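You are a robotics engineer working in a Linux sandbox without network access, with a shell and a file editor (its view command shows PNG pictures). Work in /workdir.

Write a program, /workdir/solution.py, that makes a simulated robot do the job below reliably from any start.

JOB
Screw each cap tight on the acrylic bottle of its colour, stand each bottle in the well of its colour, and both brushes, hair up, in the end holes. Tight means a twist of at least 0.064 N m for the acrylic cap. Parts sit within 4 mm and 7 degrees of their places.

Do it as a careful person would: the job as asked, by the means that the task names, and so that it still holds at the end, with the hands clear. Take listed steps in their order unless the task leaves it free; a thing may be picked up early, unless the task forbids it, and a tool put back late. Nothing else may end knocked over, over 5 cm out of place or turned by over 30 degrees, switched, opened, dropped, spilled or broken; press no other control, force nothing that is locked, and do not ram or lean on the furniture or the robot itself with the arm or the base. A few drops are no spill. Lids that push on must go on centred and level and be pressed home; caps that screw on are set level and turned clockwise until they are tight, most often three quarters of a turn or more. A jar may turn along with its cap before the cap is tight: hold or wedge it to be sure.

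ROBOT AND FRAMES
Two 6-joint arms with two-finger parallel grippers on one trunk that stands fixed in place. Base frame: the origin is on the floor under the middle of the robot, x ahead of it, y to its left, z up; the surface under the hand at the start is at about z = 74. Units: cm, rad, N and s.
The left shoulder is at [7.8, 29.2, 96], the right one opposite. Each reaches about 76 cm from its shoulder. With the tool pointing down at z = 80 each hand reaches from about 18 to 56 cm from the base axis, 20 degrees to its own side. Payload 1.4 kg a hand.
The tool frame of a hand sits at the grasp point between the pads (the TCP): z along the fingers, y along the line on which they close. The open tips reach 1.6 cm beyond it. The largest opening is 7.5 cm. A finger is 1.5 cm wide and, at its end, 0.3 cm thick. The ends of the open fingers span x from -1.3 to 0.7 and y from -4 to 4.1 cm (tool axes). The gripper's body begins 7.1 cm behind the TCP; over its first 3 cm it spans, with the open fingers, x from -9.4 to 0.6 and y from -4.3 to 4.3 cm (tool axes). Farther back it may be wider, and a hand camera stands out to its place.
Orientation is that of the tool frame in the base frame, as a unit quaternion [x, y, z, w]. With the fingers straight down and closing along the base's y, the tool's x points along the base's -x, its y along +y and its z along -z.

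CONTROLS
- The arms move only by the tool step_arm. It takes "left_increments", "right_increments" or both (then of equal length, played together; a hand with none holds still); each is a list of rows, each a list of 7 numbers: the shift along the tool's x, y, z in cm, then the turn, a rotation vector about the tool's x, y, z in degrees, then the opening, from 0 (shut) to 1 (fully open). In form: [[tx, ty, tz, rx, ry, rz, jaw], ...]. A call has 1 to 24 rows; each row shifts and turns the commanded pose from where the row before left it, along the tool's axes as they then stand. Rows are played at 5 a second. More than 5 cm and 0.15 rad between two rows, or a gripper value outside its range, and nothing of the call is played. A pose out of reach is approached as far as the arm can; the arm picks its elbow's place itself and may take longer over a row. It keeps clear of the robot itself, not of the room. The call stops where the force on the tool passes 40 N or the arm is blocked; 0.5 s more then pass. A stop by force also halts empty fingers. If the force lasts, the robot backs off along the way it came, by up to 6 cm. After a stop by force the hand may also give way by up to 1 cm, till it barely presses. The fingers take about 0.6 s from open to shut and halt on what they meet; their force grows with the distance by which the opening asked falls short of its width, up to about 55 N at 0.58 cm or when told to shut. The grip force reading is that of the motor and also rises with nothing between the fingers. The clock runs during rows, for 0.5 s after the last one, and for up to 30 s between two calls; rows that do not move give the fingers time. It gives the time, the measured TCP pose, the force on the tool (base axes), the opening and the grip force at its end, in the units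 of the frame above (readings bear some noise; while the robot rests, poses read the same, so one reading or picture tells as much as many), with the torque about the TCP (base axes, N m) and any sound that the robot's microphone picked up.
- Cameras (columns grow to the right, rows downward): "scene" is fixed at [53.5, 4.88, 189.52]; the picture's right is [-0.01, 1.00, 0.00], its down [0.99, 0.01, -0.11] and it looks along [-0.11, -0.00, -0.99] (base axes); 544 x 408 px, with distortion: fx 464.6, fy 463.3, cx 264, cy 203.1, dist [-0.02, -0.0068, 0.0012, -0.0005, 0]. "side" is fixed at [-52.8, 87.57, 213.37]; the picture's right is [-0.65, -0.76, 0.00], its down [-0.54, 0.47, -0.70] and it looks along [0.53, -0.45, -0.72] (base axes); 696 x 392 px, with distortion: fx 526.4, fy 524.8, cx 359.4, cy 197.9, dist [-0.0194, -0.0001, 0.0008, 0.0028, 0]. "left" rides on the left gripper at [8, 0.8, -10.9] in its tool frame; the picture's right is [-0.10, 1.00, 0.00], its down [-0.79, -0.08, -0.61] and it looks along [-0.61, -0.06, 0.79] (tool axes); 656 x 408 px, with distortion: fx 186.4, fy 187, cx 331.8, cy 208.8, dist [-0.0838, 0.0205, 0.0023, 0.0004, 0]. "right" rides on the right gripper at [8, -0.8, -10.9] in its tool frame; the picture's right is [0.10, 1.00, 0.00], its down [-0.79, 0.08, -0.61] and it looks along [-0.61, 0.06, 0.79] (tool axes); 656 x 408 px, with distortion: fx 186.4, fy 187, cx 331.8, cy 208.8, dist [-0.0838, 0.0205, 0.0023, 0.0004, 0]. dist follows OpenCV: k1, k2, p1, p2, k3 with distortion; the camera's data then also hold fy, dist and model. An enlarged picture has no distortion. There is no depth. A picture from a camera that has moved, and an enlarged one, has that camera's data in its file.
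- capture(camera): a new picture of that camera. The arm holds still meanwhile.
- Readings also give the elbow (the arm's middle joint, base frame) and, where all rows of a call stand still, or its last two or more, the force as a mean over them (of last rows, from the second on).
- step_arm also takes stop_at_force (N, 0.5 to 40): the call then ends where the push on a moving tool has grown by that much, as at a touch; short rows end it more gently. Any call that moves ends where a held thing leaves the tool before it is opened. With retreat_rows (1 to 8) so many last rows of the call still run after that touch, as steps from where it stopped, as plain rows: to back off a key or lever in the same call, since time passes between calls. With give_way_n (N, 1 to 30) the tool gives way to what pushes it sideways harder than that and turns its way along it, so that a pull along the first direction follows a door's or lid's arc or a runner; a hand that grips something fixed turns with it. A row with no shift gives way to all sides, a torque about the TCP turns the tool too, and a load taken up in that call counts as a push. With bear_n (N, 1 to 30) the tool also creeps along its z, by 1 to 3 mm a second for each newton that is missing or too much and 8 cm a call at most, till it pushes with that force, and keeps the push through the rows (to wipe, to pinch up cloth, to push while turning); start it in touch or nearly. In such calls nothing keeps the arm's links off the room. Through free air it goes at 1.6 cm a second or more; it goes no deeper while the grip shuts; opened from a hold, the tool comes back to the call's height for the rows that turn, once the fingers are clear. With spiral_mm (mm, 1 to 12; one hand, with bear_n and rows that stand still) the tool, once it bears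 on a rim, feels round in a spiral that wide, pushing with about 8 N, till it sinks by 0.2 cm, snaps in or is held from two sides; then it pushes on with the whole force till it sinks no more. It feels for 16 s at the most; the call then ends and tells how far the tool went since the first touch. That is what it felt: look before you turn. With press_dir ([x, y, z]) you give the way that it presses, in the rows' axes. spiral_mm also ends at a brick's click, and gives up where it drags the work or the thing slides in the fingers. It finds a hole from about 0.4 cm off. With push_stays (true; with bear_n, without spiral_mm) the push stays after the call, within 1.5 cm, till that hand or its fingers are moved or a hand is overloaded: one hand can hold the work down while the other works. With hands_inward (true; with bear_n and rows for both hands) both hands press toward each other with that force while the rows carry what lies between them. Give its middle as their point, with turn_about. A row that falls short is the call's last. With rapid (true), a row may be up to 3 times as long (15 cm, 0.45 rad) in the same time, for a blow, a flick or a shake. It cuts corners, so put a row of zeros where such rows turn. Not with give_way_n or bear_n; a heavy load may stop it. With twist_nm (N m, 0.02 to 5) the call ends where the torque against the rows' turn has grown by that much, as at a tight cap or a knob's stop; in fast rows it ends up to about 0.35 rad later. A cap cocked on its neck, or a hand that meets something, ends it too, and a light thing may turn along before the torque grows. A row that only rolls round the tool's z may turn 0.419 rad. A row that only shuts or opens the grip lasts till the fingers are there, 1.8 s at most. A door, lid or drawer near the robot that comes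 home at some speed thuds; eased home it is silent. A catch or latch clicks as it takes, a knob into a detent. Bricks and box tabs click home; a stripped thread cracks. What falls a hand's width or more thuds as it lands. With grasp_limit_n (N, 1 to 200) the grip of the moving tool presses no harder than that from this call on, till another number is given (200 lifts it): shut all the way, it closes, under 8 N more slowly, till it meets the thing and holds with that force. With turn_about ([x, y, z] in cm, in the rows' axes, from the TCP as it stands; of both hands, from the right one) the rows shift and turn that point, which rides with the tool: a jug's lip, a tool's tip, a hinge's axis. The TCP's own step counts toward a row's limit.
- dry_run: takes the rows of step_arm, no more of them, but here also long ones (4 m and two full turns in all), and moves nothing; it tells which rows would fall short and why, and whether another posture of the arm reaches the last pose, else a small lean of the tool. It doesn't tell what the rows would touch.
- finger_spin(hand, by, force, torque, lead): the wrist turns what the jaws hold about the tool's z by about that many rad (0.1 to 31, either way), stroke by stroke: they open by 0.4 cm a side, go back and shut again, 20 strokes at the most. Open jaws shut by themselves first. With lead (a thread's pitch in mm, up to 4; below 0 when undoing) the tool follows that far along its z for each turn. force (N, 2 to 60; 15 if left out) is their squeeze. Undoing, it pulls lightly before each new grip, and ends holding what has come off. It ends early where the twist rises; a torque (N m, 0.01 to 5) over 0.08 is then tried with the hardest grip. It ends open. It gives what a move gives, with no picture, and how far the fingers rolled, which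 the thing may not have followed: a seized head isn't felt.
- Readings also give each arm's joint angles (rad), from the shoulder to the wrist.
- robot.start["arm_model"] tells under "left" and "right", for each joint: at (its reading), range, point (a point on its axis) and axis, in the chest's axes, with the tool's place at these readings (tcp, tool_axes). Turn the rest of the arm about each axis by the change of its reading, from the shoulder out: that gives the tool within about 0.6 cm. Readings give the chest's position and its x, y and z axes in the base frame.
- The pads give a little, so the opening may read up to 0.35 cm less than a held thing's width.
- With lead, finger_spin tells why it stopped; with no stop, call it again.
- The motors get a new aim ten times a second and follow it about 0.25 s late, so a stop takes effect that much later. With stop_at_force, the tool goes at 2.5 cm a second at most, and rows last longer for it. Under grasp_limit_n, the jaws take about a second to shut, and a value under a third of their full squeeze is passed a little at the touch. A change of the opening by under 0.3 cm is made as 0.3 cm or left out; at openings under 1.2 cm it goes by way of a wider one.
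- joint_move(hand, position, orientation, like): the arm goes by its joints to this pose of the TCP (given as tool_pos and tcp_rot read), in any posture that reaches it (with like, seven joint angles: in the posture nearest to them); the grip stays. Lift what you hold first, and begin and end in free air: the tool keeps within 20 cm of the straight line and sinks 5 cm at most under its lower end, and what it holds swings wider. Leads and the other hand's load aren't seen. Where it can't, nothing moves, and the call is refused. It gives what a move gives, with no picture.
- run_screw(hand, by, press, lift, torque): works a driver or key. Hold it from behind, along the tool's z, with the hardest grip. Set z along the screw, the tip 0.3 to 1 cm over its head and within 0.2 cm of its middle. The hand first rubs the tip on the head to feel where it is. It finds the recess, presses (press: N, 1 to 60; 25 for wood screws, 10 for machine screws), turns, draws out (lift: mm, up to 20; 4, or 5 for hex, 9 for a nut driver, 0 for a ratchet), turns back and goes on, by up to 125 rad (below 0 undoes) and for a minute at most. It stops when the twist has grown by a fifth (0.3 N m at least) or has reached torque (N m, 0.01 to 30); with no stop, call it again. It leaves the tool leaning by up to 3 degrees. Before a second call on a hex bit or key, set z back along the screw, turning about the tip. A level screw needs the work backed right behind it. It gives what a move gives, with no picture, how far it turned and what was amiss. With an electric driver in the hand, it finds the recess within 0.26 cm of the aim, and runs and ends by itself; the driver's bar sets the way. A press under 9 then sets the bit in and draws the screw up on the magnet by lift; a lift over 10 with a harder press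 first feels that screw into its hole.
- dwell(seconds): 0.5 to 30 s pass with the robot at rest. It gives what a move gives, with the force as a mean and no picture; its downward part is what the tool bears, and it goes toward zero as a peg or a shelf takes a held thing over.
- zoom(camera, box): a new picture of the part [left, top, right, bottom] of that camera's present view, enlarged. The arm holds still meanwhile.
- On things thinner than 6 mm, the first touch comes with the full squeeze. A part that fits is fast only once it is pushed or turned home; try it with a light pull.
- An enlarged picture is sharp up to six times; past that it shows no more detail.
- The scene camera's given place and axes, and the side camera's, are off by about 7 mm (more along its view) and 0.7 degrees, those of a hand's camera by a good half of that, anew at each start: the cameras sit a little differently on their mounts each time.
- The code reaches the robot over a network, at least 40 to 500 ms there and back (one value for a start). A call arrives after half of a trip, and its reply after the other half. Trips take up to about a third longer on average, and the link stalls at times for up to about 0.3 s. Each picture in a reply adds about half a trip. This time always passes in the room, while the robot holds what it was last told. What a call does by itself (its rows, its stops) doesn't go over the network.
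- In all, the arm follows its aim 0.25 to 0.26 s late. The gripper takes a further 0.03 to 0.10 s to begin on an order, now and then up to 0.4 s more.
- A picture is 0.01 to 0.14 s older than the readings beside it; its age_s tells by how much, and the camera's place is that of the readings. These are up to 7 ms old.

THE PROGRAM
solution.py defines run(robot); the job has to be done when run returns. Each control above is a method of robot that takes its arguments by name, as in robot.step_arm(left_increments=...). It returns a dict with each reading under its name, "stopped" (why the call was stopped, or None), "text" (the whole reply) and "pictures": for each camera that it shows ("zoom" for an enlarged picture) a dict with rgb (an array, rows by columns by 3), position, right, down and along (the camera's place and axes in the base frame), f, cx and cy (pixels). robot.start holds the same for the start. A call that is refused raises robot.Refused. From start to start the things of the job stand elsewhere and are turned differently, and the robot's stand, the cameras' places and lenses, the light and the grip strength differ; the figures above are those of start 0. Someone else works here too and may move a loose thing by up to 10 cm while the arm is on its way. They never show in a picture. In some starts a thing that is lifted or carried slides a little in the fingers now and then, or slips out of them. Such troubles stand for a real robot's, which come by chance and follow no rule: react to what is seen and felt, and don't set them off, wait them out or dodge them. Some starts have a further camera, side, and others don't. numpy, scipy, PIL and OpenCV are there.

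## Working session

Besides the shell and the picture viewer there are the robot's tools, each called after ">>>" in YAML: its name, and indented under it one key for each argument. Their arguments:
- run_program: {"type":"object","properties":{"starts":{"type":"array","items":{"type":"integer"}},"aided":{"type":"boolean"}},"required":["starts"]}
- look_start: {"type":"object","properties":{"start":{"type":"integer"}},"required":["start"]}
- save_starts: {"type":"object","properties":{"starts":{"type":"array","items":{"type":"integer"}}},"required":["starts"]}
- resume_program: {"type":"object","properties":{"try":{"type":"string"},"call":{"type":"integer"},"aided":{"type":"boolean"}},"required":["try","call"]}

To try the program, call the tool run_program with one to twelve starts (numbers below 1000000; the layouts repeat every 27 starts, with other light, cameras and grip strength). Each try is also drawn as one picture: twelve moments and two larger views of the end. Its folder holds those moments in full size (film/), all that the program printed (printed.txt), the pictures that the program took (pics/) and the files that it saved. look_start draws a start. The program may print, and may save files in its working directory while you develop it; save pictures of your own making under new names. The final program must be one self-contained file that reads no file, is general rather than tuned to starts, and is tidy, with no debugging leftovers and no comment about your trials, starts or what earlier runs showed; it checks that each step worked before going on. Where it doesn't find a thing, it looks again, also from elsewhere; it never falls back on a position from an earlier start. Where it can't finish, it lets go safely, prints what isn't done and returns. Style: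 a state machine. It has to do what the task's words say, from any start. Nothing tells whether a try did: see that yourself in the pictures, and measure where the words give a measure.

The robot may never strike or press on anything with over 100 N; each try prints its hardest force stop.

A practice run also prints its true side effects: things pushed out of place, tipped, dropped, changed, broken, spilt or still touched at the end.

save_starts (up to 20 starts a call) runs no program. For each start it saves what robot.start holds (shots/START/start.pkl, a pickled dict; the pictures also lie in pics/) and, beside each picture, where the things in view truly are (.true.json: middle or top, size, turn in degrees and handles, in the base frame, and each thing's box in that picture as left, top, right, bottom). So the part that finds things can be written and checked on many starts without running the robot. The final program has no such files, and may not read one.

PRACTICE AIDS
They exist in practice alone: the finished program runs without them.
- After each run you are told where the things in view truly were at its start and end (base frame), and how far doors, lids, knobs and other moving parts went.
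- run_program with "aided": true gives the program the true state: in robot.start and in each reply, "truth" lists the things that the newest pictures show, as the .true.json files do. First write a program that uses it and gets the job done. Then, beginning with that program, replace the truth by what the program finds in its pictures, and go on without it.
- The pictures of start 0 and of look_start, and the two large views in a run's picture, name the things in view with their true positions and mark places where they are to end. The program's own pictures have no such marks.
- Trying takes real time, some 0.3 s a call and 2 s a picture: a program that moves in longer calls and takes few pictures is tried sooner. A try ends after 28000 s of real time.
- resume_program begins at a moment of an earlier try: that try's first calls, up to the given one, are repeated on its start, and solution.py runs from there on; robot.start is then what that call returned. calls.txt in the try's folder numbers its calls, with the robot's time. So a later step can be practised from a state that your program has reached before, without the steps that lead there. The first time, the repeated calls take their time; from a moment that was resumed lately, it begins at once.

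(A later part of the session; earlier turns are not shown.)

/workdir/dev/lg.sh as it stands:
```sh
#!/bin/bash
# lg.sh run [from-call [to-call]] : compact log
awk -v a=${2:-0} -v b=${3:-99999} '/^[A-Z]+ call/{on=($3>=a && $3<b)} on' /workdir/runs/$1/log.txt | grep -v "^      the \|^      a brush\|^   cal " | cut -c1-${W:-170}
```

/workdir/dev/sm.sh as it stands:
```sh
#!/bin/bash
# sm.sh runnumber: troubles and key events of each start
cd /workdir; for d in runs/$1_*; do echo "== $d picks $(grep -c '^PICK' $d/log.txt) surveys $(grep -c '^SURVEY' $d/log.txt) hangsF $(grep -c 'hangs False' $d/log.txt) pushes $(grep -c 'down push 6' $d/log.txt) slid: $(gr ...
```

>>> run_program:
  starts: [54,55,56,59,60,62,63,64,67,75,78,80]
  aided: true

```text
start 54: the program ran to its end; ended at 2174 s after 1315 calls; force stops 4, the hardest at 45 N; side effects: none; picture: runs/030_start54/film.png
truly, at the start (base frame, cm): acrylic bottle middle [39.0, -31.0, 79.0], turned 178.0 degrees; acrylic bottle middle [55.5, 17.2, 79.0], turned -157.0 degrees; acrylic bottle middle [32.7, -36.3, 79.0], turned 143.0 degrees; acrylic bottle middle [39.6, 49.9, 75.7], turned 176.0 degrees; acrylic bottle middle [47.3, 35.9, 79.0], turned 0.0 degrees; shader brush middle [31.0, 3.3, 76.3], turned -1.0 degrees; shader brush middle [35.8, 3.3, 76.3], turned -1.0 degrees; acrylic cap middle [60.1, 22.9, 75.5], turned 9.0 degrees; acrylic cap middle [34.0, -20.2, 75.6], turned 165.0 degrees; acrylic cap middle [40.3, 18.3, 75.6], turned 125.0 degrees; acrylic cap middle [49.6, -29.9, 75.6], turned 10.0 degrees; acrylic cap middle [54.3, -5.1, 75.6], turned -61.0 degrees; painting board middle [43.0, 3.0, 75.1], turned -90.0 degrees; paint stand middle [47.6, 3.0, 77.9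], turned -90.0 degrees
truly, at the end (base frame, cm): acrylic bottle middle [40.6, -11.6, 79.6], turned 173.0 degrees; acrylic bottle middle [43.5, -16.1, 79.6], turned 75.0 degrees; acrylic bottle middle [46.3, -20.7, 79.6], turned 19.0 degrees; acrylic bottle middle [49.4, -25.1, 79.6], turned 75.0 degrees; acrylic bottle middle [52.2, -29.6, 79.6], turned -108.0 degrees; shader brush middle [38.1, -7.6, 84.9], turned -45.0 degrees; shader brush middle [54.7, -33.5, 84.9], turned 75.0 degrees; acrylic cap middle [40.6, -11.6, 84.0], turned -159.0 degrees; acrylic cap middle [43.5, -16.1, 84.0], turned -68.0 degrees; acrylic cap middle [46.3, -20.7, 84.0], turned 100.0 degrees; acrylic cap middle [49.4, -25.1, 84.0], turned 72.0 degrees; acrylic cap middle [52.2, -29.6, 84.0], turned -124.0 degrees
PLACE: the left arm was stopped: stopped in row 5 (left hand): the force on the tool passed its limit at 44 N (the readings are from after the stop); the commanded pose is now the measured one
PLACE: the right hand can't set down the bottle as it holds it
RECOVER: the right hand can't set down the bottle as it holds it
RECOVER: the right hand can't set down the bottle as it holds it
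RECOVER: the right hand can't set down the bottle as it holds it
All caps are tight, and all bottles and brushes stand in their places.
calls 1315 t 2173.9 cpu 210 MB 297

start 55: the program ran to its end; ended at 1804 s after 1058 calls; force stops 0; side effects: none; picture: runs/030_start55/film.png
truly, at the start (base frame, cm): acrylic bottle middle [28.8, -26.7, 79.0], turned 78.0 degrees; acrylic bottle middle [40.6, 17.3, 79.0], turned -66.0 degrees; acrylic bottle middle [54.8, -22.6, 79.0], turned -35.0 degrees; acrylic bottle middle [35.3, 37.7, 79.0], turned 142.0 degrees; acrylic bottle middle [30.9, 28.3, 79.0], turned 83.0 degrees; shader brush middle [31.0, 3.3, 76.3], turned -1.0 degrees; shader brush middle [35.8, 3.3, 76.3], turned -1.0 degrees; acrylic cap middle [45.7, 22.7, 75.6], turned 104.0 degrees; acrylic cap middle [60.0, 1.2, 75.5], turned -79.0 degrees; acrylic cap middle [45.2, 29.4, 75.6], turned 102.0 degrees; acrylic cap middle [26.0, -0.1, 75.5], turned 169.0 degrees; acrylic cap middle [48.7, -27.1, 75.6], turned 96.0 degrees; painting board middle [43.0, 3.0, 75.1], turned -90.0 degrees; paint stand middle [47.6, 3.0, 77.9], turned -90.0 degrees
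truly, at the end (base frame, cm): acrylic bottle middle [47.8, 13.7, 79.6], turned 0.0 degrees; acrylic bottle middle [47.9, 8.3, 79.6], turned -40.0 degrees; acrylic bottle middle [47.8, 2.9, 79.6], turned 93.0 degrees; acrylic bottle middle [47.8, -2.5, 79.6], turned 166.0 degrees; acrylic bottle middle [48.0, -7.7, 79.6], turned 129.0 degrees; shader brush middle [47.9, -12.3, 84.9], turned 0.0 degrees; shader brush middle [47.9, 18.3, 84.9], turned 0.0 degrees; acrylic cap middle [47.8, 13.7, 84.0], turned 161.0 degrees; acrylic cap middle [47.9, 8.3, 84.0], turned -39.0 degrees; acrylic cap middle [47.8, 2.9, 84.0], turned 39.0 degrees; acrylic cap middle [47.8, -2.5, 84.0], turned -45.0 degrees; acrylic cap middle [48.0, -7.7, 84.0], turned 22.0 degrees
All caps are tight, and all bottles and brushes stand in their places.
calls 1058 t 1803.6 cpu 134 MB 298

start 56: the program ran to its end; ended at 1763 s after 1014 calls; force stops 0; side effects: none; picture: runs/030_start56/film.png
truly, at the start (base frame, cm): acrylic bottle middle [57.5, -4.3, 79.0], turned 109.0 degrees; acrylic bottle middle [40.7, 41.3, 79.0], turned -31.0 degrees; acrylic bottle middle [30.7, -35.0, 79.0], turned -47.0 degrees; acrylic bottle middle [33.7, 27.5, 79.0], turned 140.0 degrees; acrylic bottle middle [50.5, 33.1, 79.0], turned 89.0 degrees; shader brush middle [31.0, 3.3, 76.3], turned -1.0 degrees; shader brush middle [35.8, 3.3, 76.3], turned -1.0 degrees; acrylic cap middle [32.1, -11.0, 75.6], turned -27.0 degrees; acrylic cap middle [39.5, -31.0, 75.6], turned 132.0 degrees; acrylic cap middle [56.4, 19.0, 75.6], turned -172.0 degrees; acrylic cap middle [32.8, -17.4, 75.6], turned 142.0 degrees; acrylic cap middle [41.4, -19.4, 75.6], turned 103.0 degrees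; painting board middle [43.0, 3.0, 75.1], turned -90.0 degrees; paint stand middle [47.6, 3.0, 77.9], turned -90.0 degrees
truly, at the end (base frame, cm): acrylic bottle middle [47.8, 13.7, 79.6], turned 49.0 degrees; acrylic bottle middle [47.8, 8.3, 79.6], turned -12.0 degrees; acrylic bottle middle [47.8, 3.1, 79.6], turned 18.0 degrees; acrylic bottle middle [47.8, -2.4, 79.6], turned 97.0 degrees; acrylic bottle middle [47.8, -7.8, 79.6], turned 82.0 degrees; shader brush middle [47.9, -12.3, 84.9], turned 0.0 degrees; shader brush middle [47.9, 18.3, 84.9], turned 1.0 degrees; acrylic cap middle [47.8, 13.7, 84.0], turned -87.0 degrees; acrylic cap middle [47.8, 8.3, 84.0], turned -57.0 degrees; acrylic cap middle [47.8, 3.1, 84.0], turned 134.0 degrees; acrylic cap middle [47.8, -2.4, 84.0], turned 38.0 degrees; acrylic cap middle [47.8, -7.8, 84.0], turned 157.0 degrees
All caps are tight, and all bottles and brushes stand in their places.
calls 1014 t 1762.5 cpu 129 MB 295

start 59: the program ran to its end; ended at 1884 s after 1109 calls; force stops 0; side effects: none; picture: runs/030_start59/film.png
truly, at the start (base frame, cm): acrylic bottle middle [54.4, -15.8, 79.0], turned -151.0 degrees; acrylic bottle middle [29.6, 10.1, 79.0], turned -1.0 degrees; acrylic bottle middle [47.2, -30.7, 79.0], turned -180.0 degrees; acrylic bottle middle [49.6, 31.7, 79.0], turned 144.0 degrees; acrylic bottle middle [56.1, 17.7, 79.0], turned 4.0 degrees; shader brush middle [31.0, -6.7, 76.3], turned -1.0 degrees; shader brush middle [35.8, -6.7, 76.3], turned -1.0 degrees; acrylic cap middle [55.5, 1.8, 75.6], turned 170.0 degrees; acrylic cap middle [49.7, -41.6, 75.6], turned 175.0 degrees; acrylic cap middle [47.5, 15.8, 75.6], turned 122.0 degrees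; acrylic cap middle [48.4, -35.5, 75.6], turned -106.0 degrees; acrylic cap middle [39.8, -47.7, 75.5], turned 85.0 degrees; painting board middle [43.0, -7.0, 75.1], turned -90.0 degrees; paint stand middle [47.6, -7.0, 77.9], turned -90.0 degrees
truly, at the end (base frame, cm): acrylic bottle middle [47.9, 3.7, 79.6], turned 81.0 degrees; acrylic bottle middle [47.9, -1.6, 79.6], turned -40.0 degrees; acrylic bottle middle [48.0, -7.1, 79.6], turned -68.0 degrees; acrylic bottle middle [47.9, -12.4, 79.6], turned 64.0 degrees; acrylic bottle middle [47.9, -17.8, 79.6], turned -141.0 degrees; shader brush middle [48.0, -22.3, 84.9], turned -15.0 degrees; shader brush middle [48.0, 8.2, 84.9], turned -1.0 degrees; acrylic cap middle [47.9, 3.7, 84.0], turned 55.0 degrees; acrylic cap middle [47.9, -1.6, 84.0], turned -150.0 degrees; acrylic cap middle [48.0, -7.1, 84.0], turned -107.0 degrees; acrylic cap middle [47.9, -12.4, 84.0], turned -96.0 degrees; acrylic cap middle [47.9, -17.8, 84.0], turned 83.0 degrees
All caps are tight, and all bottles and brushes stand in their places.
calls 1109 t 1883.7 cpu 137 MB 296

start 60: the program ran to its end; ended at 2488 s after 1386 calls; force stops 0; side effects: none; picture: runs/030_start60/film.png
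truly, at the start (base frame, cm): acrylic bottle middle [27.0, -5.4, 79.0], turned -63.0 degrees; acrylic bottle middle [31.6, 55.2, 75.7], turned 175.0 degrees; acrylic bottle middle [31.5, -12.6, 79.0], turned -87.0 degrees; acrylic bottle middle [32.6, 34.3, 79.0], turned 108.0 degrees; acrylic bottle middle [48.9, 15.6, 79.0], turned 77.0 degrees; shader brush middle [21.0, 8.3, 76.3], turned -1.0 degrees; shader brush middle [25.8, 8.3, 76.3], turned -1.0 degrees; acrylic cap middle [20.6, 40.0, 75.6], turned -118.0 degrees; acrylic cap middle [17.3, -7.5, 75.6], turned -109.0 degrees; acrylic cap middle [39.4, 39.6, 75.6], turned -145.0 degrees; acrylic cap middle [31.0, -17.3, 75.6], turned 104.0 degrees; acrylic cap middle [24.3, -21.1, 75.6], turned -56.0 degrees; paint stand middle [37.6, 8.0, 77.9], turned -90.0 degrees; painting board middle [33.0, 8.0, 75.1], turned -90.0 degrees; paint stand leaflet middle [67.9, 11.7, 87.3], turned -82.0 degrees
truly, at the end (base frame, cm): acrylic bottle middle [37.9, 18.7, 79.6], turned -135.0 degrees; acrylic bottle middle [37.8, 13.3, 79.6], turned -160.0 degrees; acrylic bottle middle [37.9, 7.9, 79.6], turned 46.0 degrees; acrylic bottle middle [38.0, 2.6, 79.6], turned -10.0 degrees; acrylic bottle middle [37.9, -2.8, 79.6], turned 63.0 degrees; shader brush middle [38.0, 23.4, 84.9], turned -17.0 degrees; shader brush middle [37.9, -7.3, 84.9], turned -15.0 degrees; acrylic cap middle [37.9, 18.7, 84.0], turned 154.0 degrees; acrylic cap middle [37.8, 13.3, 84.0], turned -74.0 degrees; acrylic cap middle [37.9, 7.9, 84.0], turned 167.0 degrees; acrylic cap middle [38.0, 2.6, 84.0], turned 122.0 degrees; acrylic cap middle [37.9, -2.8, 84.0], turned -24.0 degrees; paint stand middle [37.6, 8.0, 77.9], turned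 -90.0 degrees; painting board middle [33.0, 8.0, 75.1], turned -90.0 degrees; paint stand leaflet middle [67.9, 11.7, 87.3], turned -82.0 degrees
START: the right hand's camera doesn't make out the stand
PLACE: the bottle of well 4 is not to be seen where it should be
PICK: the cap of well 4 is not to be seen where it should be
PICK: the cap of well 4 is not to be seen where it should be
PICK: the cap of well 4 is not to be seen where it should be
PICK: the cap of well 4 is not to be seen where it should be
PLACE: the left arm was stopped: stopped in row 4 (left hand): the held thing left the tool; the commanded pose is now the measured one
PLACE: the left arm was stopped: stopped in row 6 (left hand): the held thing left the tool; the commanded pose is now the measured one
VERIFY: no free way for the left arm
SURVEY: no free way for the left arm
SURVEY: no free way for the left arm
SURVEY: no free way for the left arm
SURVEY: no free way for the left arm
SURVEY: no free way for the left arm
SURVEY: no free way for the left arm
SURVEY: no free way for the left arm
SURVEY: no free way for the left arm
SURVEY: no free way for the left arm
SURVEY: no free way for the left arm
SURVEY: no free way for the left arm
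SURVEY: no free way for the left arm
FINISH: no free way for the left arm
All caps are tight, and all bottles and brushes stand in their places.
calls 1386 t 2488.2 cpu 247 MB 319

start 62: the program ran to its end; ended at 1942 s after 1068 calls; force stops 0; side effects: none; picture: runs/030_start62/film.png
truly, at the start (base frame, cm): acrylic bottle middle [61.7, 3.9, 79.0], turned -51.0 degrees; acrylic bottle middle [61.5, 30.5, 79.0], turned -73.0 degrees; acrylic bottle middle [45.3, -16.2, 79.0], turned 71.0 degrees; acrylic bottle middle [53.8, 47.6, 79.0], turned 169.0 degrees; acrylic bottle middle [37.5, 33.8, 79.0], turned 2.0 degrees; shader brush middle [36.0, 8.3, 76.3], turned -1.0 degrees; shader brush middle [40.8, 8.3, 76.3], turned -1.0 degrees; acrylic cap middle [30.6, -1.9, 75.4], turned 4.0 degrees; acrylic cap middle [47.9, -32.6, 75.5], turned 33.0 degrees; acrylic cap middle [31.0, 12.3, 75.5], turned -162.0 degrees; acrylic cap middle [34.8, -15.1, 75.6], turned -101.0 degrees; acrylic cap middle [51.3, -24.9, 75.6], turned -66.0 degrees; painting board middle [48.0, 8.0, 75.1], turned -90.0 degrees; paint stand middle [52.6, 8.0, 77.9], turned -90.0 degrees
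truly, at the end (base frame, cm): acrylic bottle middle [52.9, 18.6, 79.6], turned 44.0 degrees; acrylic bottle middle [52.9, 13.3, 79.6], turned -112.0 degrees; acrylic bottle middle [52.8, 7.9, 79.6], turned 168.0 degrees; acrylic bottle middle [52.9, 2.6, 79.6], turned 60.0 degrees; acrylic bottle middle [52.9, -2.8, 79.6], turned -84.0 degrees; shader brush middle [53.0, -7.3, 84.9], turned 0.0 degrees; shader brush middle [53.0, 23.3, 84.9], turned 15.0 degrees; acrylic cap middle [52.9, 18.6, 84.0], turned 23.0 degrees; acrylic cap middle [52.9, 13.3, 84.0], turned 103.0 degrees; acrylic cap middle [52.8, 7.9, 84.0], turned 155.0 degrees; acrylic cap middle [52.9, 2.6, 84.0], turned -166.0 degrees; acrylic cap middle [52.9, -2.8, 84.0], turned -2.0 degrees
All caps are tight, and all bottles and brushes stand in their places.
calls 1068 t 1942.1 cpu 140 MB 297

start 63: the program ran to its end; ended at 1725 s after 1052 calls; force stops 0; side effects: none; picture: runs/030_start63/film.png
truly, at the start (base frame, cm): acrylic bottle middle [37.0, -26.0, 79.0], turned -41.0 degrees; acrylic bottle middle [24.3, 26.7, 79.0], turned 70.0 degrees; acrylic bottle middle [26.2, -30.2, 79.0], turned 30.0 degrees; acrylic bottle middle [43.4, 43.7, 79.0], turned 76.0 degrees; acrylic bottle middle [26.2, 47.7, 79.0], turned 82.0 degrees; shader brush middle [26.0, 8.3, 76.3], turned -1.0 degrees; shader brush middle [30.8, 8.3, 76.3], turned -1.0 degrees; acrylic cap middle [35.3, 10.2, 75.6], turned -168.0 degrees; acrylic cap middle [52.0, -4.1, 75.6], turned 43.0 degrees; acrylic cap middle [39.9, 38.0, 75.6], turned -96.0 degrees; acrylic cap middle [35.0, -31.7, 75.6], turned -19.0 degrees; acrylic cap middle [33.9, -12.3, 75.6], turned -85.0 degrees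; paint stand middle [42.6, 8.0, 77.9], turned -90.0 degrees; painting board middle [38.0, 8.0, 75.1], turned -90.0 degrees
truly, at the end (base frame, cm): acrylic bottle middle [42.9, 18.6, 79.6], turned -50.0 degrees; acrylic bottle middle [43.0, 13.3, 79.6], turned 49.0 degrees; acrylic bottle middle [42.9, 8.0, 79.6], turned 57.0 degrees; acrylic bottle middle [42.9, 2.5, 79.6], turned -52.0 degrees; acrylic bottle middle [42.9, -2.9, 79.6], turned 94.0 degrees; shader brush middle [43.1, 23.4, 84.9], turned -29.0 degrees; shader brush middle [42.9, -7.4, 84.9], turned 3.0 degrees; acrylic cap middle [42.9, 18.6, 84.0], turned -129.0 degrees; acrylic cap middle [43.0, 13.3, 84.0], turned 38.0 degrees; acrylic cap middle [42.9, 8.0, 84.0], turned 128.0 degrees; acrylic cap middle [42.9, 2.5, 84.0], turned 63.0 degrees; acrylic cap middle [42.9, -2.9, 84.0], turned 121.0 degrees
PICK: the cap of well 5 is not to be seen where it should be
All caps are tight, and all bottles and brushes stand in their places.
calls 1052 t 1725.4 cpu 123 MB 297

start 64: the program ran to its end; ended at 2017 s after 1026 calls; force stops 0; side effects: none; picture: runs/030_start64/film.png
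truly, at the start (base frame, cm): acrylic bottle middle [39.3, -7.0, 79.0], turned -34.0 degrees; acrylic bottle middle [38.7, 26.5, 79.0], turned 19.0 degrees; acrylic bottle middle [41.0, -38.5, 75.7], turned 0.0 degrees; acrylic bottle middle [56.0, 29.0, 79.0], turned -156.0 degrees; acrylic bottle middle [32.8, 40.9, 79.0], turned -162.0 degrees; shader brush middle [31.0, 8.3, 76.3], turned -1.0 degrees; shader brush middle [35.8, 8.3, 76.3], turned -1.0 degrees; acrylic cap middle [41.1, 43.1, 75.6], turned 51.0 degrees; acrylic cap middle [25.7, -26.8, 75.4], turned -63.0 degrees; acrylic cap middle [46.0, 27.8, 75.6], turned 83.0 degrees; acrylic cap middle [45.8, -24.9, 75.6], turned 113.0 degrees; acrylic cap middle [30.1, -14.5, 75.6], turned 68.0 degrees; paint stand middle [47.6, 8.0, 77.9], turned -90.0 degrees; painting board middle [43.0, 8.0, 75.1], turned -90.0 degrees
truly, at the end (base frame, cm): acrylic bottle middle [48.0, 18.7, 79.6], turned 20.0 degrees; acrylic bottle middle [48.0, 13.2, 79.6], turned 22.0 degrees; acrylic bottle middle [48.0, 7.9, 79.6], turned -131.0 degrees; acrylic bottle middle [48.1, 2.6, 79.6], turned 150.0 degrees; acrylic bottle middle [47.9, -2.8, 79.6], turned 108.0 degrees; shader brush middle [48.0, -7.3, 84.9], turned 0.0 degrees; shader brush middle [47.9, 23.2, 84.9], turned 0.0 degrees; acrylic cap middle [48.0, 18.7, 84.0], turned 151.0 degrees; acrylic cap middle [48.0, 13.2, 84.0], turned 62.0 degrees; acrylic cap middle [48.0, 7.9, 84.0], turned -81.0 degrees; acrylic cap middle [48.1, 2.6, 84.0], turned -78.0 degrees; acrylic cap middle [47.9, -2.8, 84.0], turned 173.0 degrees
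All caps are tight, and all bottles and brushes stand in their places.
calls 1026 t 2017.2 cpu 127 MB 295

start 67: the program ran to its end; ended at 2065 s after 1226 calls; force stops 0; side effects: none; picture: runs/030_start67/film.png
truly, at the start (base frame, cm): acrylic bottle middle [50.1, -35.7, 79.0], turned 160.0 degrees; acrylic bottle middle [32.6, 14.7, 79.0], turned 75.0 degrees; acrylic bottle middle [36.6, -28.4, 79.0], turned -54.0 degrees; acrylic bottle middle [43.8, 37.4, 79.0], turned -106.0 degrees; acrylic bottle middle [38.1, 23.2, 79.0], turned 17.0 degrees; shader brush middle [36.0, -1.7, 76.3], turned -1.0 degrees; shader brush middle [40.8, -1.7, 76.3], turned -1.0 degrees; acrylic cap middle [37.0, 35.7, 75.6], turned 8.0 degrees; acrylic cap middle [63.2, -20.3, 75.6], turned 51.0 degrees; acrylic cap middle [38.5, 18.1, 75.6], turned -7.0 degrees; acrylic cap middle [39.6, -19.2, 75.6], turned 50.0 degrees; acrylic cap middle [31.0, -10.6, 75.5], turned -49.0 degrees; painting board middle [48.0, -2.0, 75.1], turned -90.0 degrees; paint stand middle [52.6, -2.0, 77.9], turned -90.0 degrees
truly, at the end (base frame, cm): acrylic bottle middle [52.9, 8.9, 79.6], turned 163.0 degrees; acrylic bottle middle [52.9, 3.4, 79.6], turned 22.0 degrees; acrylic bottle middle [53.0, -2.0, 79.6], turned -19.0 degrees; acrylic bottle middle [53.0, -7.5, 79.6], turned -125.0 degrees; acrylic bottle middle [52.9, -12.9, 79.6], turned 50.0 degrees; shader brush middle [52.9, -17.2, 84.9], turned -13.0 degrees; shader brush middle [52.9, 13.4, 84.9], turned -14.0 degrees; acrylic cap middle [52.9, 8.9, 84.0], turned -77.0 degrees; acrylic cap middle [52.9, 3.4, 84.0], turned 13.0 degrees; acrylic cap middle [53.0, -2.0, 84.0], turned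 -77.0 degrees; acrylic cap middle [53.0, -7.5, 84.0], turned 167.0 degrees; acrylic cap middle [52.9, -12.9, 84.0], turned 121.0 degrees
PICK: the cap of well 3 is not to be seen where it should be
All caps are tight, and all bottles and brushes stand in their places.
calls 1226 t 2065.1 cpu 169 MB 299

start 75: the program ran to its end; ended at 1827 s after 1015 calls; force stops 0; side effects: none; picture: runs/030_start75/film.png
truly, at the start (base frame, cm): acrylic bottle middle [26.1, -40.9, 79.0], turned -25.0 degrees; acrylic bottle middle [50.1, 0.2, 79.0], turned 5.0 degrees; acrylic bottle middle [35.4, -24.5, 79.0], turned -174.0 degrees; acrylic bottle middle [50.0, 30.0, 79.0], turned 16.0 degrees; acrylic bottle middle [32.5, 45.4, 75.8], turned 177.0 degrees; shader brush middle [26.0, -1.7, 76.3], turned -1.0 degrees; shader brush middle [30.8, -1.7, 76.3], turned -1.0 degrees; acrylic cap middle [53.2, 11.2, 75.6], turned -68.0 degrees; acrylic cap middle [34.9, -41.0, 75.6], turned -2.0 degrees; acrylic cap middle [51.1, 17.3, 75.6], turned 156.0 degrees; acrylic cap middle [21.8, -11.8, 75.6], turned 26.0 degrees; acrylic cap middle [20.2, -35.7, 75.3], turned -169.0 degrees; paint stand middle [42.6, -2.0, 77.9], turned -90.0 degrees; painting board middle [38.0, -2.0, 75.1], turned -90.0 degrees; paint stand leaflet middle [70.3, -12.1, 87.3], turned -78.0 degrees
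truly, at the end (base frame, cm): acrylic bottle middle [42.8, 8.8, 79.6], turned 66.0 degrees; acrylic bottle middle [42.9, 3.4, 79.6], turned 115.0 degrees; acrylic bottle middle [42.8, -2.0, 79.6], turned -171.0 degrees; acrylic bottle middle [42.9, -7.4, 79.6], turned -61.0 degrees; acrylic bottle middle [43.0, -12.7, 79.6], turned 78.0 degrees; shader brush middle [43.0, -17.3, 84.9], turned -16.0 degrees; shader brush middle [43.0, 13.2, 84.9], turned -45.0 degrees; acrylic cap middle [42.8, 8.8, 84.0], turned -67.0 degrees; acrylic cap middle [42.9, 3.4, 84.0], turned 152.0 degrees; acrylic cap middle [42.8, -2.0, 84.0], turned 64.0 degrees; acrylic cap middle [42.9, -7.4, 84.0], turned 38.0 degrees; acrylic cap middle [43.0, -12.7, 84.0], turned 57.0 degrees
PICK: the cap of well 3 is not to be seen where it should be
All caps are tight, and all bottles and brushes stand in their places.
calls 1015 t 1827.2 cpu 139 MB 313

start 78: the program ran to its end; ended at 1947 s after 1137 calls; force stops 0; side effects: none; picture: runs/030_start78/film.png
truly, at the start (base frame, cm): acrylic bottle middle [26.3, -37.0, 79.0], turned 68.0 degrees; acrylic bottle middle [26.9, 34.8, 79.0], turned -167.0 degrees; acrylic bottle middle [39.4, -41.0, 79.0], turned -66.0 degrees; acrylic bottle middle [25.9, 29.3, 79.0], turned 166.0 degrees; acrylic bottle middle [50.0, 14.0, 79.0], turned 19.0 degrees; shader brush middle [26.0, -1.7, 76.3], turned -1.0 degrees; shader brush middle [30.8, -1.7, 76.3], turned -1.0 degrees; acrylic cap middle [46.2, 35.9, 75.6], turned 44.0 degrees; acrylic cap middle [54.2, -6.7, 75.6], turned 142.0 degrees; acrylic cap middle [20.4, 30.1, 75.4], turned 115.0 degrees; acrylic cap middle [29.7, -42.9, 75.4], turned 128.0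 degrees; acrylic cap middle [25.5, -14.7, 75.6], turned -124.0 degrees; painting board middle [38.0, -2.0, 75.1], turned -90.0 degrees; paint stand middle [42.6, -2.0, 77.9], turned -90.0 degrees
truly, at the end (base frame, cm): acrylic bottle middle [43.0, 8.8, 79.6], turned 94.0 degrees; acrylic bottle middle [43.0, 3.3, 79.6], turned -135.0 degrees; acrylic bottle middle [42.9, -2.1, 79.6], turned -13.0 degrees; acrylic bottle middle [43.1, -7.4, 79.6], turned 165.0 degrees; acrylic bottle middle [42.9, -12.7, 79.6], turned -75.0 degrees; shader brush middle [42.8, -17.4, 84.9], turned 1.0 degrees; shader brush middle [43.0, 13.2, 84.9], turned -41.0 degrees; acrylic cap middle [43.0, 8.8, 84.0], turned -141.0 degrees; acrylic cap middle [43.0, 3.3, 84.0], turned -82.0 degrees; acrylic cap middle [42.9, -2.1, 84.0], turned -25.0 degrees; acrylic cap middle [43.1, -7.4, 84.0], turned 21.0 degrees; acrylic cap middle [42.9, -12.7, 84.0], turned -158.0 degrees
PLACE: the left arm was stopped: stopped in row 5 (left hand): the held thing left the tool; the commanded pose is now the measured one
All caps are tight, and all bottles and brushes stand in their places.
calls 1137 t 1946.7 cpu 160 MB 299

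start 80: the program ran to its end; ended at 2244 s after 1108 calls; force stops 0; side effects: none; picture: runs/030_start80/film.png
truly, at the start (base frame, cm): acrylic bottle middle [43.6, -27.5, 79.0], turned -93.0 degrees; acrylic bottle middle [50.3, 5.3, 79.0], turned 89.0 degrees; acrylic bottle middle [21.8, -33.0, 79.0], turned -98.0 degrees; acrylic bottle middle [52.2, 21.5, 79.0], turned 31.0 degrees; acrylic bottle middle [60.7, -11.0, 79.0], turned -40.0 degrees; shader brush middle [34.8, -1.9, 76.3], turned -46.0 degrees; shader brush middle [38.2, -5.3, 76.3], turned -46.0 degrees; acrylic cap middle [36.8, 6.1, 75.6], turned -114.0 degrees; acrylic cap middle [19.2, -15.3, 75.6], turned 154.0 degrees; acrylic cap middle [63.9, 9.6, 75.6], turned 166.0 degrees; acrylic cap middle [25.2, -24.6, 75.6], turned 113.0 degrees; acrylic cap middle [41.4, -34.1, 75.6], turned 92.0 degrees; paint stand middle [46.4, -13.9, 77.9], turned -135.0 degrees; painting board middle [43.1, -10.6, 75.1], turned -135.0 degrees; paint stand leaflet middle [67.1, -28.5, 87.3], turned -136.0 degrees
truly, at the end (base frame, cm): acrylic bottle middle [54.2, -6.5, 79.6], turned -17.0 degrees; acrylic bottle middle [50.4, -10.3, 79.6], turned 166.0 degrees; acrylic bottle middle [46.6, -14.2, 79.6], turned -117.0 degrees; acrylic bottle middle [42.7, -17.9, 79.6], turned -72.0 degrees; acrylic bottle middle [38.8, -21.8, 79.6], turned -87.0 degrees; shader brush middle [57.5, -3.5, 84.9], turned -15.0 degrees; shader brush middle [35.7, -25.0, 84.9], turned -45.0 degrees; acrylic cap middle [54.2, -6.5, 84.0], turned -143.0 degrees; acrylic cap middle [50.4, -10.3, 84.0], turned -175.0 degrees; acrylic cap middle [46.6, -14.2, 84.0], turned 28.0 degrees;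 acrylic cap middle [42.7, -17.9, 84.0], turned 155.0 degrees; acrylic cap middle [38.8, -21.8, 84.0], turned 61.0 degrees
PLACE: the right arm was stopped: stopped in row 10 (right hand): the held thing left the tool; the commanded pose is now the measured one
All caps are tight, and all bottles and brushes stand in their places.
calls 1108 t 2243.9 cpu 152 MB 296
```

```bash
cd /workdir; dev/sm.sh 030 | grep -v "stops so far" | cut -c1-220 | head -120
```

```text
== runs/030_start54 picks 28 surveys 3 hangsF 0 pushes 16 slid:  calls 1315 t 2173.9 cpu 210 MB 297
   PLACE 393:   !!! Trouble('the left arm was stopped: stopped in row 5 (left hand): the force on the tool passed its limit at 44 N (the readings are 
   PLACE 483:   !!! Trouble("the right hand can't set down the bottle as it holds it") 
   RECOVER 483:   !!! Trouble("the right hand can't set down the bottle as it holds it") 
   RECOVER 484:   !!! Trouble("the right hand can't set down the bottle as it holds it") 
   RECOVER 485:   !!! Trouble("the right hand can't set down the bottle as it holds it") 
   TIGHTEN 935:       ABSENT #937 the bottle of well 5 share 0.47 n 43 paint 0.00
== runs/030_start55 picks 21 surveys 1 hangsF 0 pushes 16 slid: 0.53 0.63  calls 1058 t 1803.6 cpu 134 MB 298
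== runs/030_start56 picks 20 surveys 1 hangsF 0 pushes 15 slid:  calls 1014 t 1762.5 cpu 129 MB 295
== runs/030_start59 picks 23 surveys 1 hangsF 0 pushes 15 slid: 0.73  calls 1109 t 1883.7 cpu 137 MB 296
   TIGHTEN 183:       ABSENT #185 the bottle of well 1 share 0.49 n 45 paint 0.43
== runs/030_start60 picks 26 surveys 20 hangsF 0 pushes 15 slid: 0.72 0.82 0.87  calls 1386 t 2488.2 cpu 247 MB 319
   START 0:   !!! Trouble("the right hand's camera doesn't make out the stand") 
   PLACE 542:   !!! Trouble('the bottle of well 4 is not to be seen where it should be') 
   PICK 754:   !!! Trouble('the cap of well 4 is not to be seen where it should be') 
   PICK 797:   !!! Trouble('the cap of well 4 is not to be seen where it should be') 
   PICK 841:   !!! Trouble('the cap of well 4 is not to be seen where it should be') 
   PICK 886:   !!! Trouble('the cap of well 4 is not to be seen where it should be') 
   PLACE 1204:   !!! Trouble('the left arm was stopped: stopped in row 4 (left hand): the held thing left the tool; the commanded pose is now the meas
   PLACE 1254:   !!! Trouble('the left arm was stopped: stopped in row 6 (left hand): the held thing left the tool; the commanded pose is now the meas
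   VERIFY 1373:   !!! Trouble('no free way for the left arm') 
   SURVEY 1374:   !!! Trouble('no free way for the left arm') 
   SURVEY 1375:   !!! Trouble('no free way for the left arm') 
   SURVEY 1376:   !!! Trouble('no free way for the left arm') 
   SURVEY 1377:   !!! Trouble('no free way for the left arm') 
   SURVEY 1378:   !!! Trouble('no free way for the left arm') 
== runs/030_start62 picks 21 surveys 1 hangsF 0 pushes 15 slid: 0.73  calls 1068 t 1942.1 cpu 140 MB 297
   TIGHTEN 579:       ABSENT #581 the bottle of well 4 share 0.47 n 44 paint 0.02
== runs/030_start63 picks 18 surveys 2 hangsF 0 pushes 18 slid: 0.46  calls 1052 t 1725.4 cpu 123 MB 297
   PICK 630:   !!! Trouble('the cap of well 5 is not to be seen where it should be') 
== runs/030_start64 picks 19 surveys 1 hangsF 2 pushes 18 slid:  calls 1026 t 2017.2 cpu 127 MB 295
== runs/030_start67 picks 25 surveys 2 hangsF 0 pushes 17 slid: 0.6 0.98 0.6 2.14 0.51 1.05  calls 1226 t 2065.1 cpu 169 MB 299
   TIGHTEN 165:       ABSENT #167 the bottle of well 1 share 0.49 n 45 paint 0.29
   PICK 433:   !!! Trouble('the cap of well 3 is not to be seen where it should be') 
== runs/030_start75 picks 19 surveys 2 hangsF 0 pushes 15 slid:  calls 1015 t 1827.2 cpu 139 MB 313
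   PICK 364:   !!! Trouble('the cap of well 3 is not to be seen where it should be') 
== runs/030_start78 picks 24 surveys 2 hangsF 2 pushes 19 slid:  calls 1137 t 1946.7 cpu 160 MB 299
   TIGHTEN 569:       ABSENT #571 the bottle of well 5 share 0.46 n 41 paint 0.00
   PLACE 947:   !!! Trouble('the left arm was stopped: stopped in row 5 (left hand): the held thing left the tool; the commanded pose is now the measu
== runs/030_start80 picks 21 surveys 2 hangsF 2 pushes 20 slid: 0.61  calls 1108 t 2243.9 cpu 152 MB 296
   PLACE 938:    [call 939 {'heard': 'thud', 'stopped in row 10 (right hand)': 'the held thing left the tool; the commanded pose is now the measured o
   PLACE 938:   !!! Trouble('the right arm was stopped: stopped in row 10 (right hand): the held thing left the tool; the commanded pose is now the me
```

View /workdir/runs/030_start54/film.png

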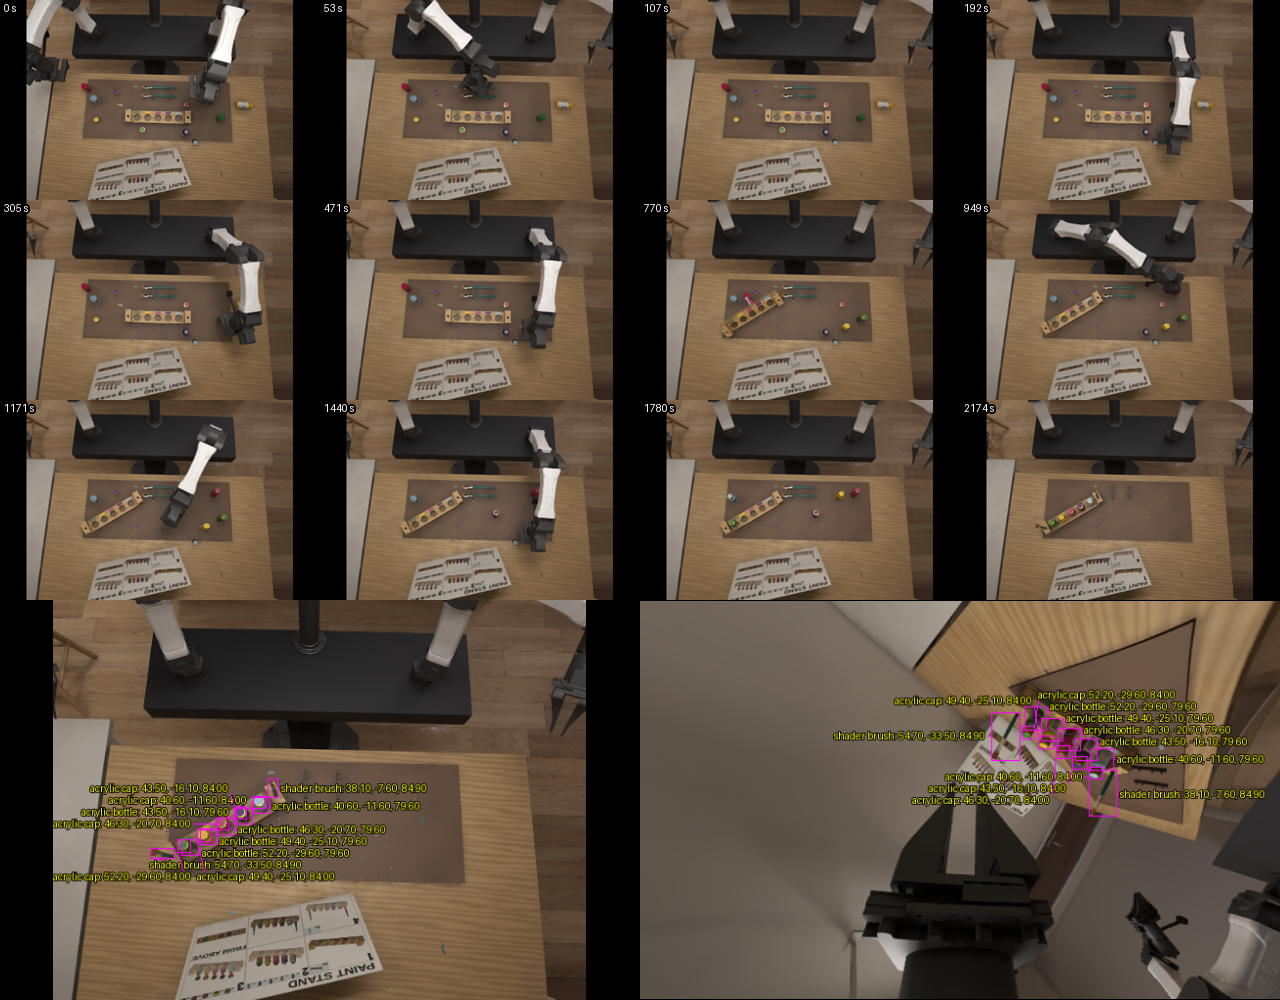

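```bash
cd /workdir; W=200 dev/lg.sh 030_start54 370 490 | head -150
```

```text
PLACE call 373 t 635 cpu 49 
      fit #375 bottle L8.82 sp 0.10 share 0.84 n 51/68+47/49 paint 0.86 d [ 0.02  0.04 -0.02] err [ 0.1  -0.08  0.02] tilt 0.1/0
      fit #375 bottle L8.82 sp 0.40 share 0.85 n 53/68+47/49 paint 0.86 d [ 0.03  0.05 -0.04] err [ 0.11 -0.07 -0.  ] tilt 0.0/0
      fit #375 bottle L8.82 sp 0.50 share 0.85 n 52/68+47/49 paint 0.86 d [ 0.02  0.05 -0.03] err [ 0.11 -0.07  0.01] tilt 0.2/0
    load [-0.17  0.03  1.73] [ 0.    0.01 -1.  ] slid 0.07
      fit #378 bottle L8.82 sp 0.10 share 0.86 n 56/69+43/46 paint 0.86 d [-0.05  0.01  0.04] err [ 0.15 -0.07  0.08] tilt 0.3/1
      fit #378 bottle L8.82 sp 0.40 share 0.88 n 58/69+43/46 paint 0.86 d [-0.06  0.    0.06] err [ 0.14 -0.07  0.1 ] tilt 0.3/1
      fit #378 bottle L8.82 sp 0.50 share 0.87 n 58/69+42/46 paint 0.86 d [-0.06  0.01  0.06] err [ 0.14 -0.07  0.1 ] tilt 0.3/1
    load [-0.12  0.06  1.69] [ 0.    0.01 -1.  ] slid 0.07
      settle 0.10/0.20 n380
      down push 0: off [0.05 0.05 0.13] F [5.7 1.  6.5]
      fit #384 bottle L8.82 sp 0.25 share 0.89 n 80/90 paint 0.86 d [0.07 0.02 0.16] err [ 0.07 -0.08  0.16] tilt 0.5/0
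    placed the bottle of well 3 [ 45.06 -21.02  74.76]  ([44.0, -20.9, 79.0], 173.0, 0) None
CHOOSE call 384 t 649 cpu 50 
PICK call 384 t 649 cpu 53 the cap of well 3 left cost 3.79 lean 0 held 0 from [41.29 18.26 75.7 ] -> [ 32.95 -13.04  74.6 ] 
      fit #391 cap L2.12 sp 0.25 share 0.87 n 58/67 paint 0.86 d [ 0.09  0.04 -0.07] err [ 0.21  0.04 -0.01] tilt 0.3/0
      settle 0.02/0.09 n392
      closed gap 2.66 off [-0.03 -0.09 -0.05]
PLACE call 393 t 667 cpu 53 
      fit #395 cap L2.12 sp 0.10 share 0.88 n 38/42+13/16 paint 0.77 d [ 0.01  0.06 -0.  ] err [ -8.26 -19.99  11.94] tilt 2.9/0
      fit #395 cap L2.12 sp 0.40 share 0.92 n 39/43+15/16 paint 0.87 d [ 0.02  0.07 -0.02] err [ -8.25 -19.98  11.93] tilt 2.9/0
      fit #395 cap L2.12 sp 0.50 share 0.80 n 32/41+11/13 paint 0.78 d [-0.09  0.01  0.12] err [ -8.36 -20.04  12.07] tilt 6.9/0
    load [-0.06  0.05  1.15] [-0. -0. -1.] slid 0.06
      fit #398 cap L2.12 sp 0.10 share 0.81 n 36/45+10/12 paint 0.90 d [ 0.02 -0.    0.02] err [ -5.71 -23.46   4.26] tilt 0.2/0
      fit #398 cap L2.12 sp 0.40 share 0.69 n 28/44+10/11 paint 0.89 d [-0.06 -0.04  0.19] err [ -5.79 -23.5    4.43] tilt 0.7/0
      fit #398 cap L2.12 sp 0.50 share 0.73 n 30/44+10/11 paint 0.89 d [-0.07 -0.05  0.21] err [ -5.8  -23.51   4.46] tilt 1.0/0
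    load [-0.08  0.03  1.13] [-0. -0. -1.] slid 0.03
   [call 402 step_arm stopped: stopped in row 3 (left hand): the force on the tool passed its limit at 43 N (the readings are from after the stop); the commanded pose is now the measured one]
   [call 402 {'stops so far': '1, the hardest at 43 N', 'stopped in row 3 (left hand)': 'the force on the tool passed its limit at 43 N (the readings are from after the stop); the commanded pose is no
   [call 403 {'stops so far': '1, the hardest at 43 N'}]
   [call 404 {'stops so far': '1, the hardest at 43 N'}]
   [call 405 step_arm stopped: stopped in row 3 (left hand): the force on the tool passed its limit at 43 N (the readings are from after the stop); the commanded pose is now the measured one]
   [call 405 {'stops so far': '2, the hardest at 43 N', 'stopped in row 3 (left hand)': 'the force on the tool passed its limit at 43 N (the readings are from after the stop); the commanded pose is no
   [call 406 {'stops so far': '2, the hardest at 43 N'}]
   [call 407 {'stops so far': '2, the hardest at 43 N'}]
   [call 408 step_arm stopped: stopped in row 3 (left hand): the force on the tool passed its limit at 45 N (the readings are from after the stop); the commanded pose is now the measured one]
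   [call 408 {'stops so far': '3, the hardest at 45 N', 'stopped in row 3 (left hand)': 'the force on the tool passed its limit at 45 N (the readings are from after the stop); the commanded pose is no
      settle 1.13/0.20 n408
   [call 409 {'stops so far': '3, the hardest at 45 N'}]
      down push 0: off [-0.02  0.74  1.26] F [-7.9  2.9 36.7]
   [call 410 step_arm stopped: stopped in row 5 (left hand): the force on the tool passed its limit at 44 N (the readings are from after the stop); the commanded pose is now the measured one]
   [call 410 {'stops so far': '4, the hardest at 45 N', 'stopped in row 5 (left hand)': 'the force on the tool passed its limit at 44 N (the readings are from after the stop); the commanded pose is no
  !!! Trouble('the left arm was stopped: stopped in row 5 (left hand): the force on the tool passed its limit at 44 N (the readings are from after the stop); the commanded pose is now the measured one
RECOVER call 410 t 690 cpu 54 
   [call 411 {'stops so far': '4, the hardest at 45 N'}]
   [call 412 {'stops so far': '4, the hardest at 45 N'}]
   [call 413 {'stops so far': '4, the hardest at 45 N'}]
      fit #414 cap L2.12 sp 0.10 share 0.95 n 42/45+21/21 paint 0.86 d [-0.07  0.08  0.03] err [ 2.23 16.59 12.34] tilt 0.8/0
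      fit #414 cap L2.12 sp 0.40 share 0.95 n 43/45+20/21 paint 0.86 d [-0.13  0.09  0.11] err [ 2.17 16.6  12.42] tilt 0.8/0
      fit #414 cap L2.12 sp 0.50 share 0.86 n 37/41+17/22 paint 0.86 d [-0.27  0.1   0.28] err [ 2.03 16.6  12.59] tilt 8.5/0
    load [-0.01  0.11  1.1 ] [ 0. -0. -1.] slid 0.12
   [call 416 {'stops so far': '4, the hardest at 45 N'}]
      fit #417 cap L2.12 sp 0.10 share 0.88 n 40/48+23/24 paint 0.86 d [-0.01  0.04  0.03] err [ 2.21 16.49  4.34] tilt 0.7/0
      fit #417 cap L2.12 sp 0.40 share 0.83 n 38/48+22/24 paint 0.86 d [-0.02  0.04  0.04] err [ 2.2  16.49  4.35] tilt 0.7/0
      fit #417 cap L2.12 sp 0.50 share 0.83 n 38/48+22/24 paint 0.86 d [-0.02  0.04  0.04] err [ 2.21 16.49  4.35] tilt 0.7/0
    load [0.   0.15 1.07] [ 0.01 -0.   -1.  ] slid 0.05
   [call 419 {'stops so far': '4, the hardest at 45 N'}]
      settle 0.08/0.20 n419
   [call 420 {'stops so far': '4, the hardest at 45 N'}]
      down push 0: off [0.05 0.11 0.07] F [2.  0.3 4.1]
   [call 421 {'stops so far': '4, the hardest at 45 N'}]
   [call 422 {'stops so far': '4, the hardest at 45 N'}]
      fit #423 cap L2.12 sp 0.25 share 0.88 n 59/67 paint 0.86 d [ 0.07  0.13 -0.03] err [ 2.31 16.53  0.03] tilt 0.2/0
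    placed the cap of well 3 [41.04 27.08 74.57]  ([34.0, -20.2, 75.6], 165.0, 0) None
SURVEY call 423 t 708 cpu 56 
   [call 424 {'stops so far': '4, the hardest at 45 N'}]
      stand #425 None
      stand #427 (array([ 0.19,  0.02, -0.  ]), np.float64(0.08))
   [call 438 {'stops so far': '4, the hardest at 45 N'}]
   [call 439 {'stops so far': '4, the hardest at 45 N'}]
   [call 441 {'stops so far': '4, the hardest at 45 N'}]
   [call 443 {'stops so far': '4, the hardest at 45 N'}]
   [call 445 {'stops so far': '4, the hardest at 45 N'}]
   [call 447 {'stops so far': '4, the hardest at 45 N'}]
   [call 448 {'stops so far': '4, the hardest at 45 N'}]
   [call 449 {'stops so far': '4, the hardest at 45 N'}]
   [call 451 {'stops so far': '4, the hardest at 45 N'}]
   [call 453 {'stops so far': '4, the hardest at 45 N'}]
   [call 455 {'stops so far': '4, the hardest at 45 N'}]
   [call 457 {'stops so far': '4, the hardest at 45 N'}]
   [call 459 {'stops so far': '4, the hardest at 45 N'}]
   [call 461 {'stops so far': '4, the hardest at 45 N'}]
   [call 462 {'stops so far': '4, the hardest at 45 N'}]
   [call 463 {'stops so far': '4, the hardest at 45 N'}]
   [call 465 {'stops so far': '4, the hardest at 45 N'}]
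   [call 467 {'stops so far': '4, the hardest at 45 N'}]
CHOOSE call 468 t 783 cpu 77 
PICK call 468 t 783 cpu 84 the bottle of well 3 right cost 6.68 lean 1 held 90 from [ 39.52 -24.06  76.22] -> [52.07 -8.17 76.35] LYING
   [call 469 {'stops so far': '4, the hardest at 45 N'}]
   [call 471 {'stops so far': '4, the hardest at 45 N'}]
   [call 472 {'stops so far': '4, the hardest at 45 N'}]
      fit #473 bottle L8.82 sp 0.15 share 0.87 n 72/83 paint 0.75 d [-0.04  0.08  0.12] err [0.29 0.21 0.04] tilt 89.6/90
   [call 474 {'stops so far': '4, the hardest at 45 N'}]
   [call 475 {'stops so far': '4, the hardest at 45 N'}]
   [call 476 {'stops so far': '4, the hardest at 45 N'}]
   [call 477 {'stops so far': '4, the hardest at 45 N'}]
   [call 478 {'stops so far': '4, the hardest at 45 N'}]
   [call 479 {'stops so far': '4, the hardest at 45 N'}]
   [call 480 {'stops so far': '4, the hardest at 45 N'}]
   [call 481 {'stops so far': '4, the hardest at 45 N'}]
   [call 482 {'stops so far': '4, the hardest at 45 N'}]
      settle 0.19/0.09 n482
   [call 483 {'stops so far': '4, the hardest at 45 N'}]
      closed gap 3.35 off [ 1.22  0.89 -0.74]
PLACE call 483 t 812 cpu 85 
  !!! Trouble("the right hand can't set down the bottle as it holds it") 
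RECOVER call 483 t 812 cpu 85 
   [call 484 {'stops so far': '4, the hardest at 45 N'}]
  !!! Trouble("the right hand can't set down the bottle as it holds it") 
RECOVER call 484 t 813 cpu 85 
   [call 485 {'stops so far': '4, the hardest at 45 N'}]
  !!! Trouble("the right hand can't set down the bottle as it holds it") 
RECOVER call 485 t 814 cpu 85 
   [call 486 {'stops so far': '4, the hardest at 45 N'}]
  !!! Trouble("the right hand can't set down the bottle as it holds it") 
RECOVER call 486 t 814 cpu 85 
   [call 487 {'stops so far': '4, the hardest at 45 N'}]
   [call 488 {'stops so far': '4, the hardest at 45 N'}]
   [call 489 step_arm stopped: stopped in row 3 (right hand): the force on the tool changed by as much as was asked; the commanded pose now lies on the row's line, as far along as the tool got]
   [call 489 {'stops so far': '4, the hardest at 45 N', 'stopped in row 3 (right hand)': "the force on the tool changed by as much as was asked; the commanded pose now lies on the row's line, as far a
   [call 490 {'stops so far': '4, the hardest at 45 N'}]
   [call 491 {'stops so far': '4, the hardest at 45 N'}]
```

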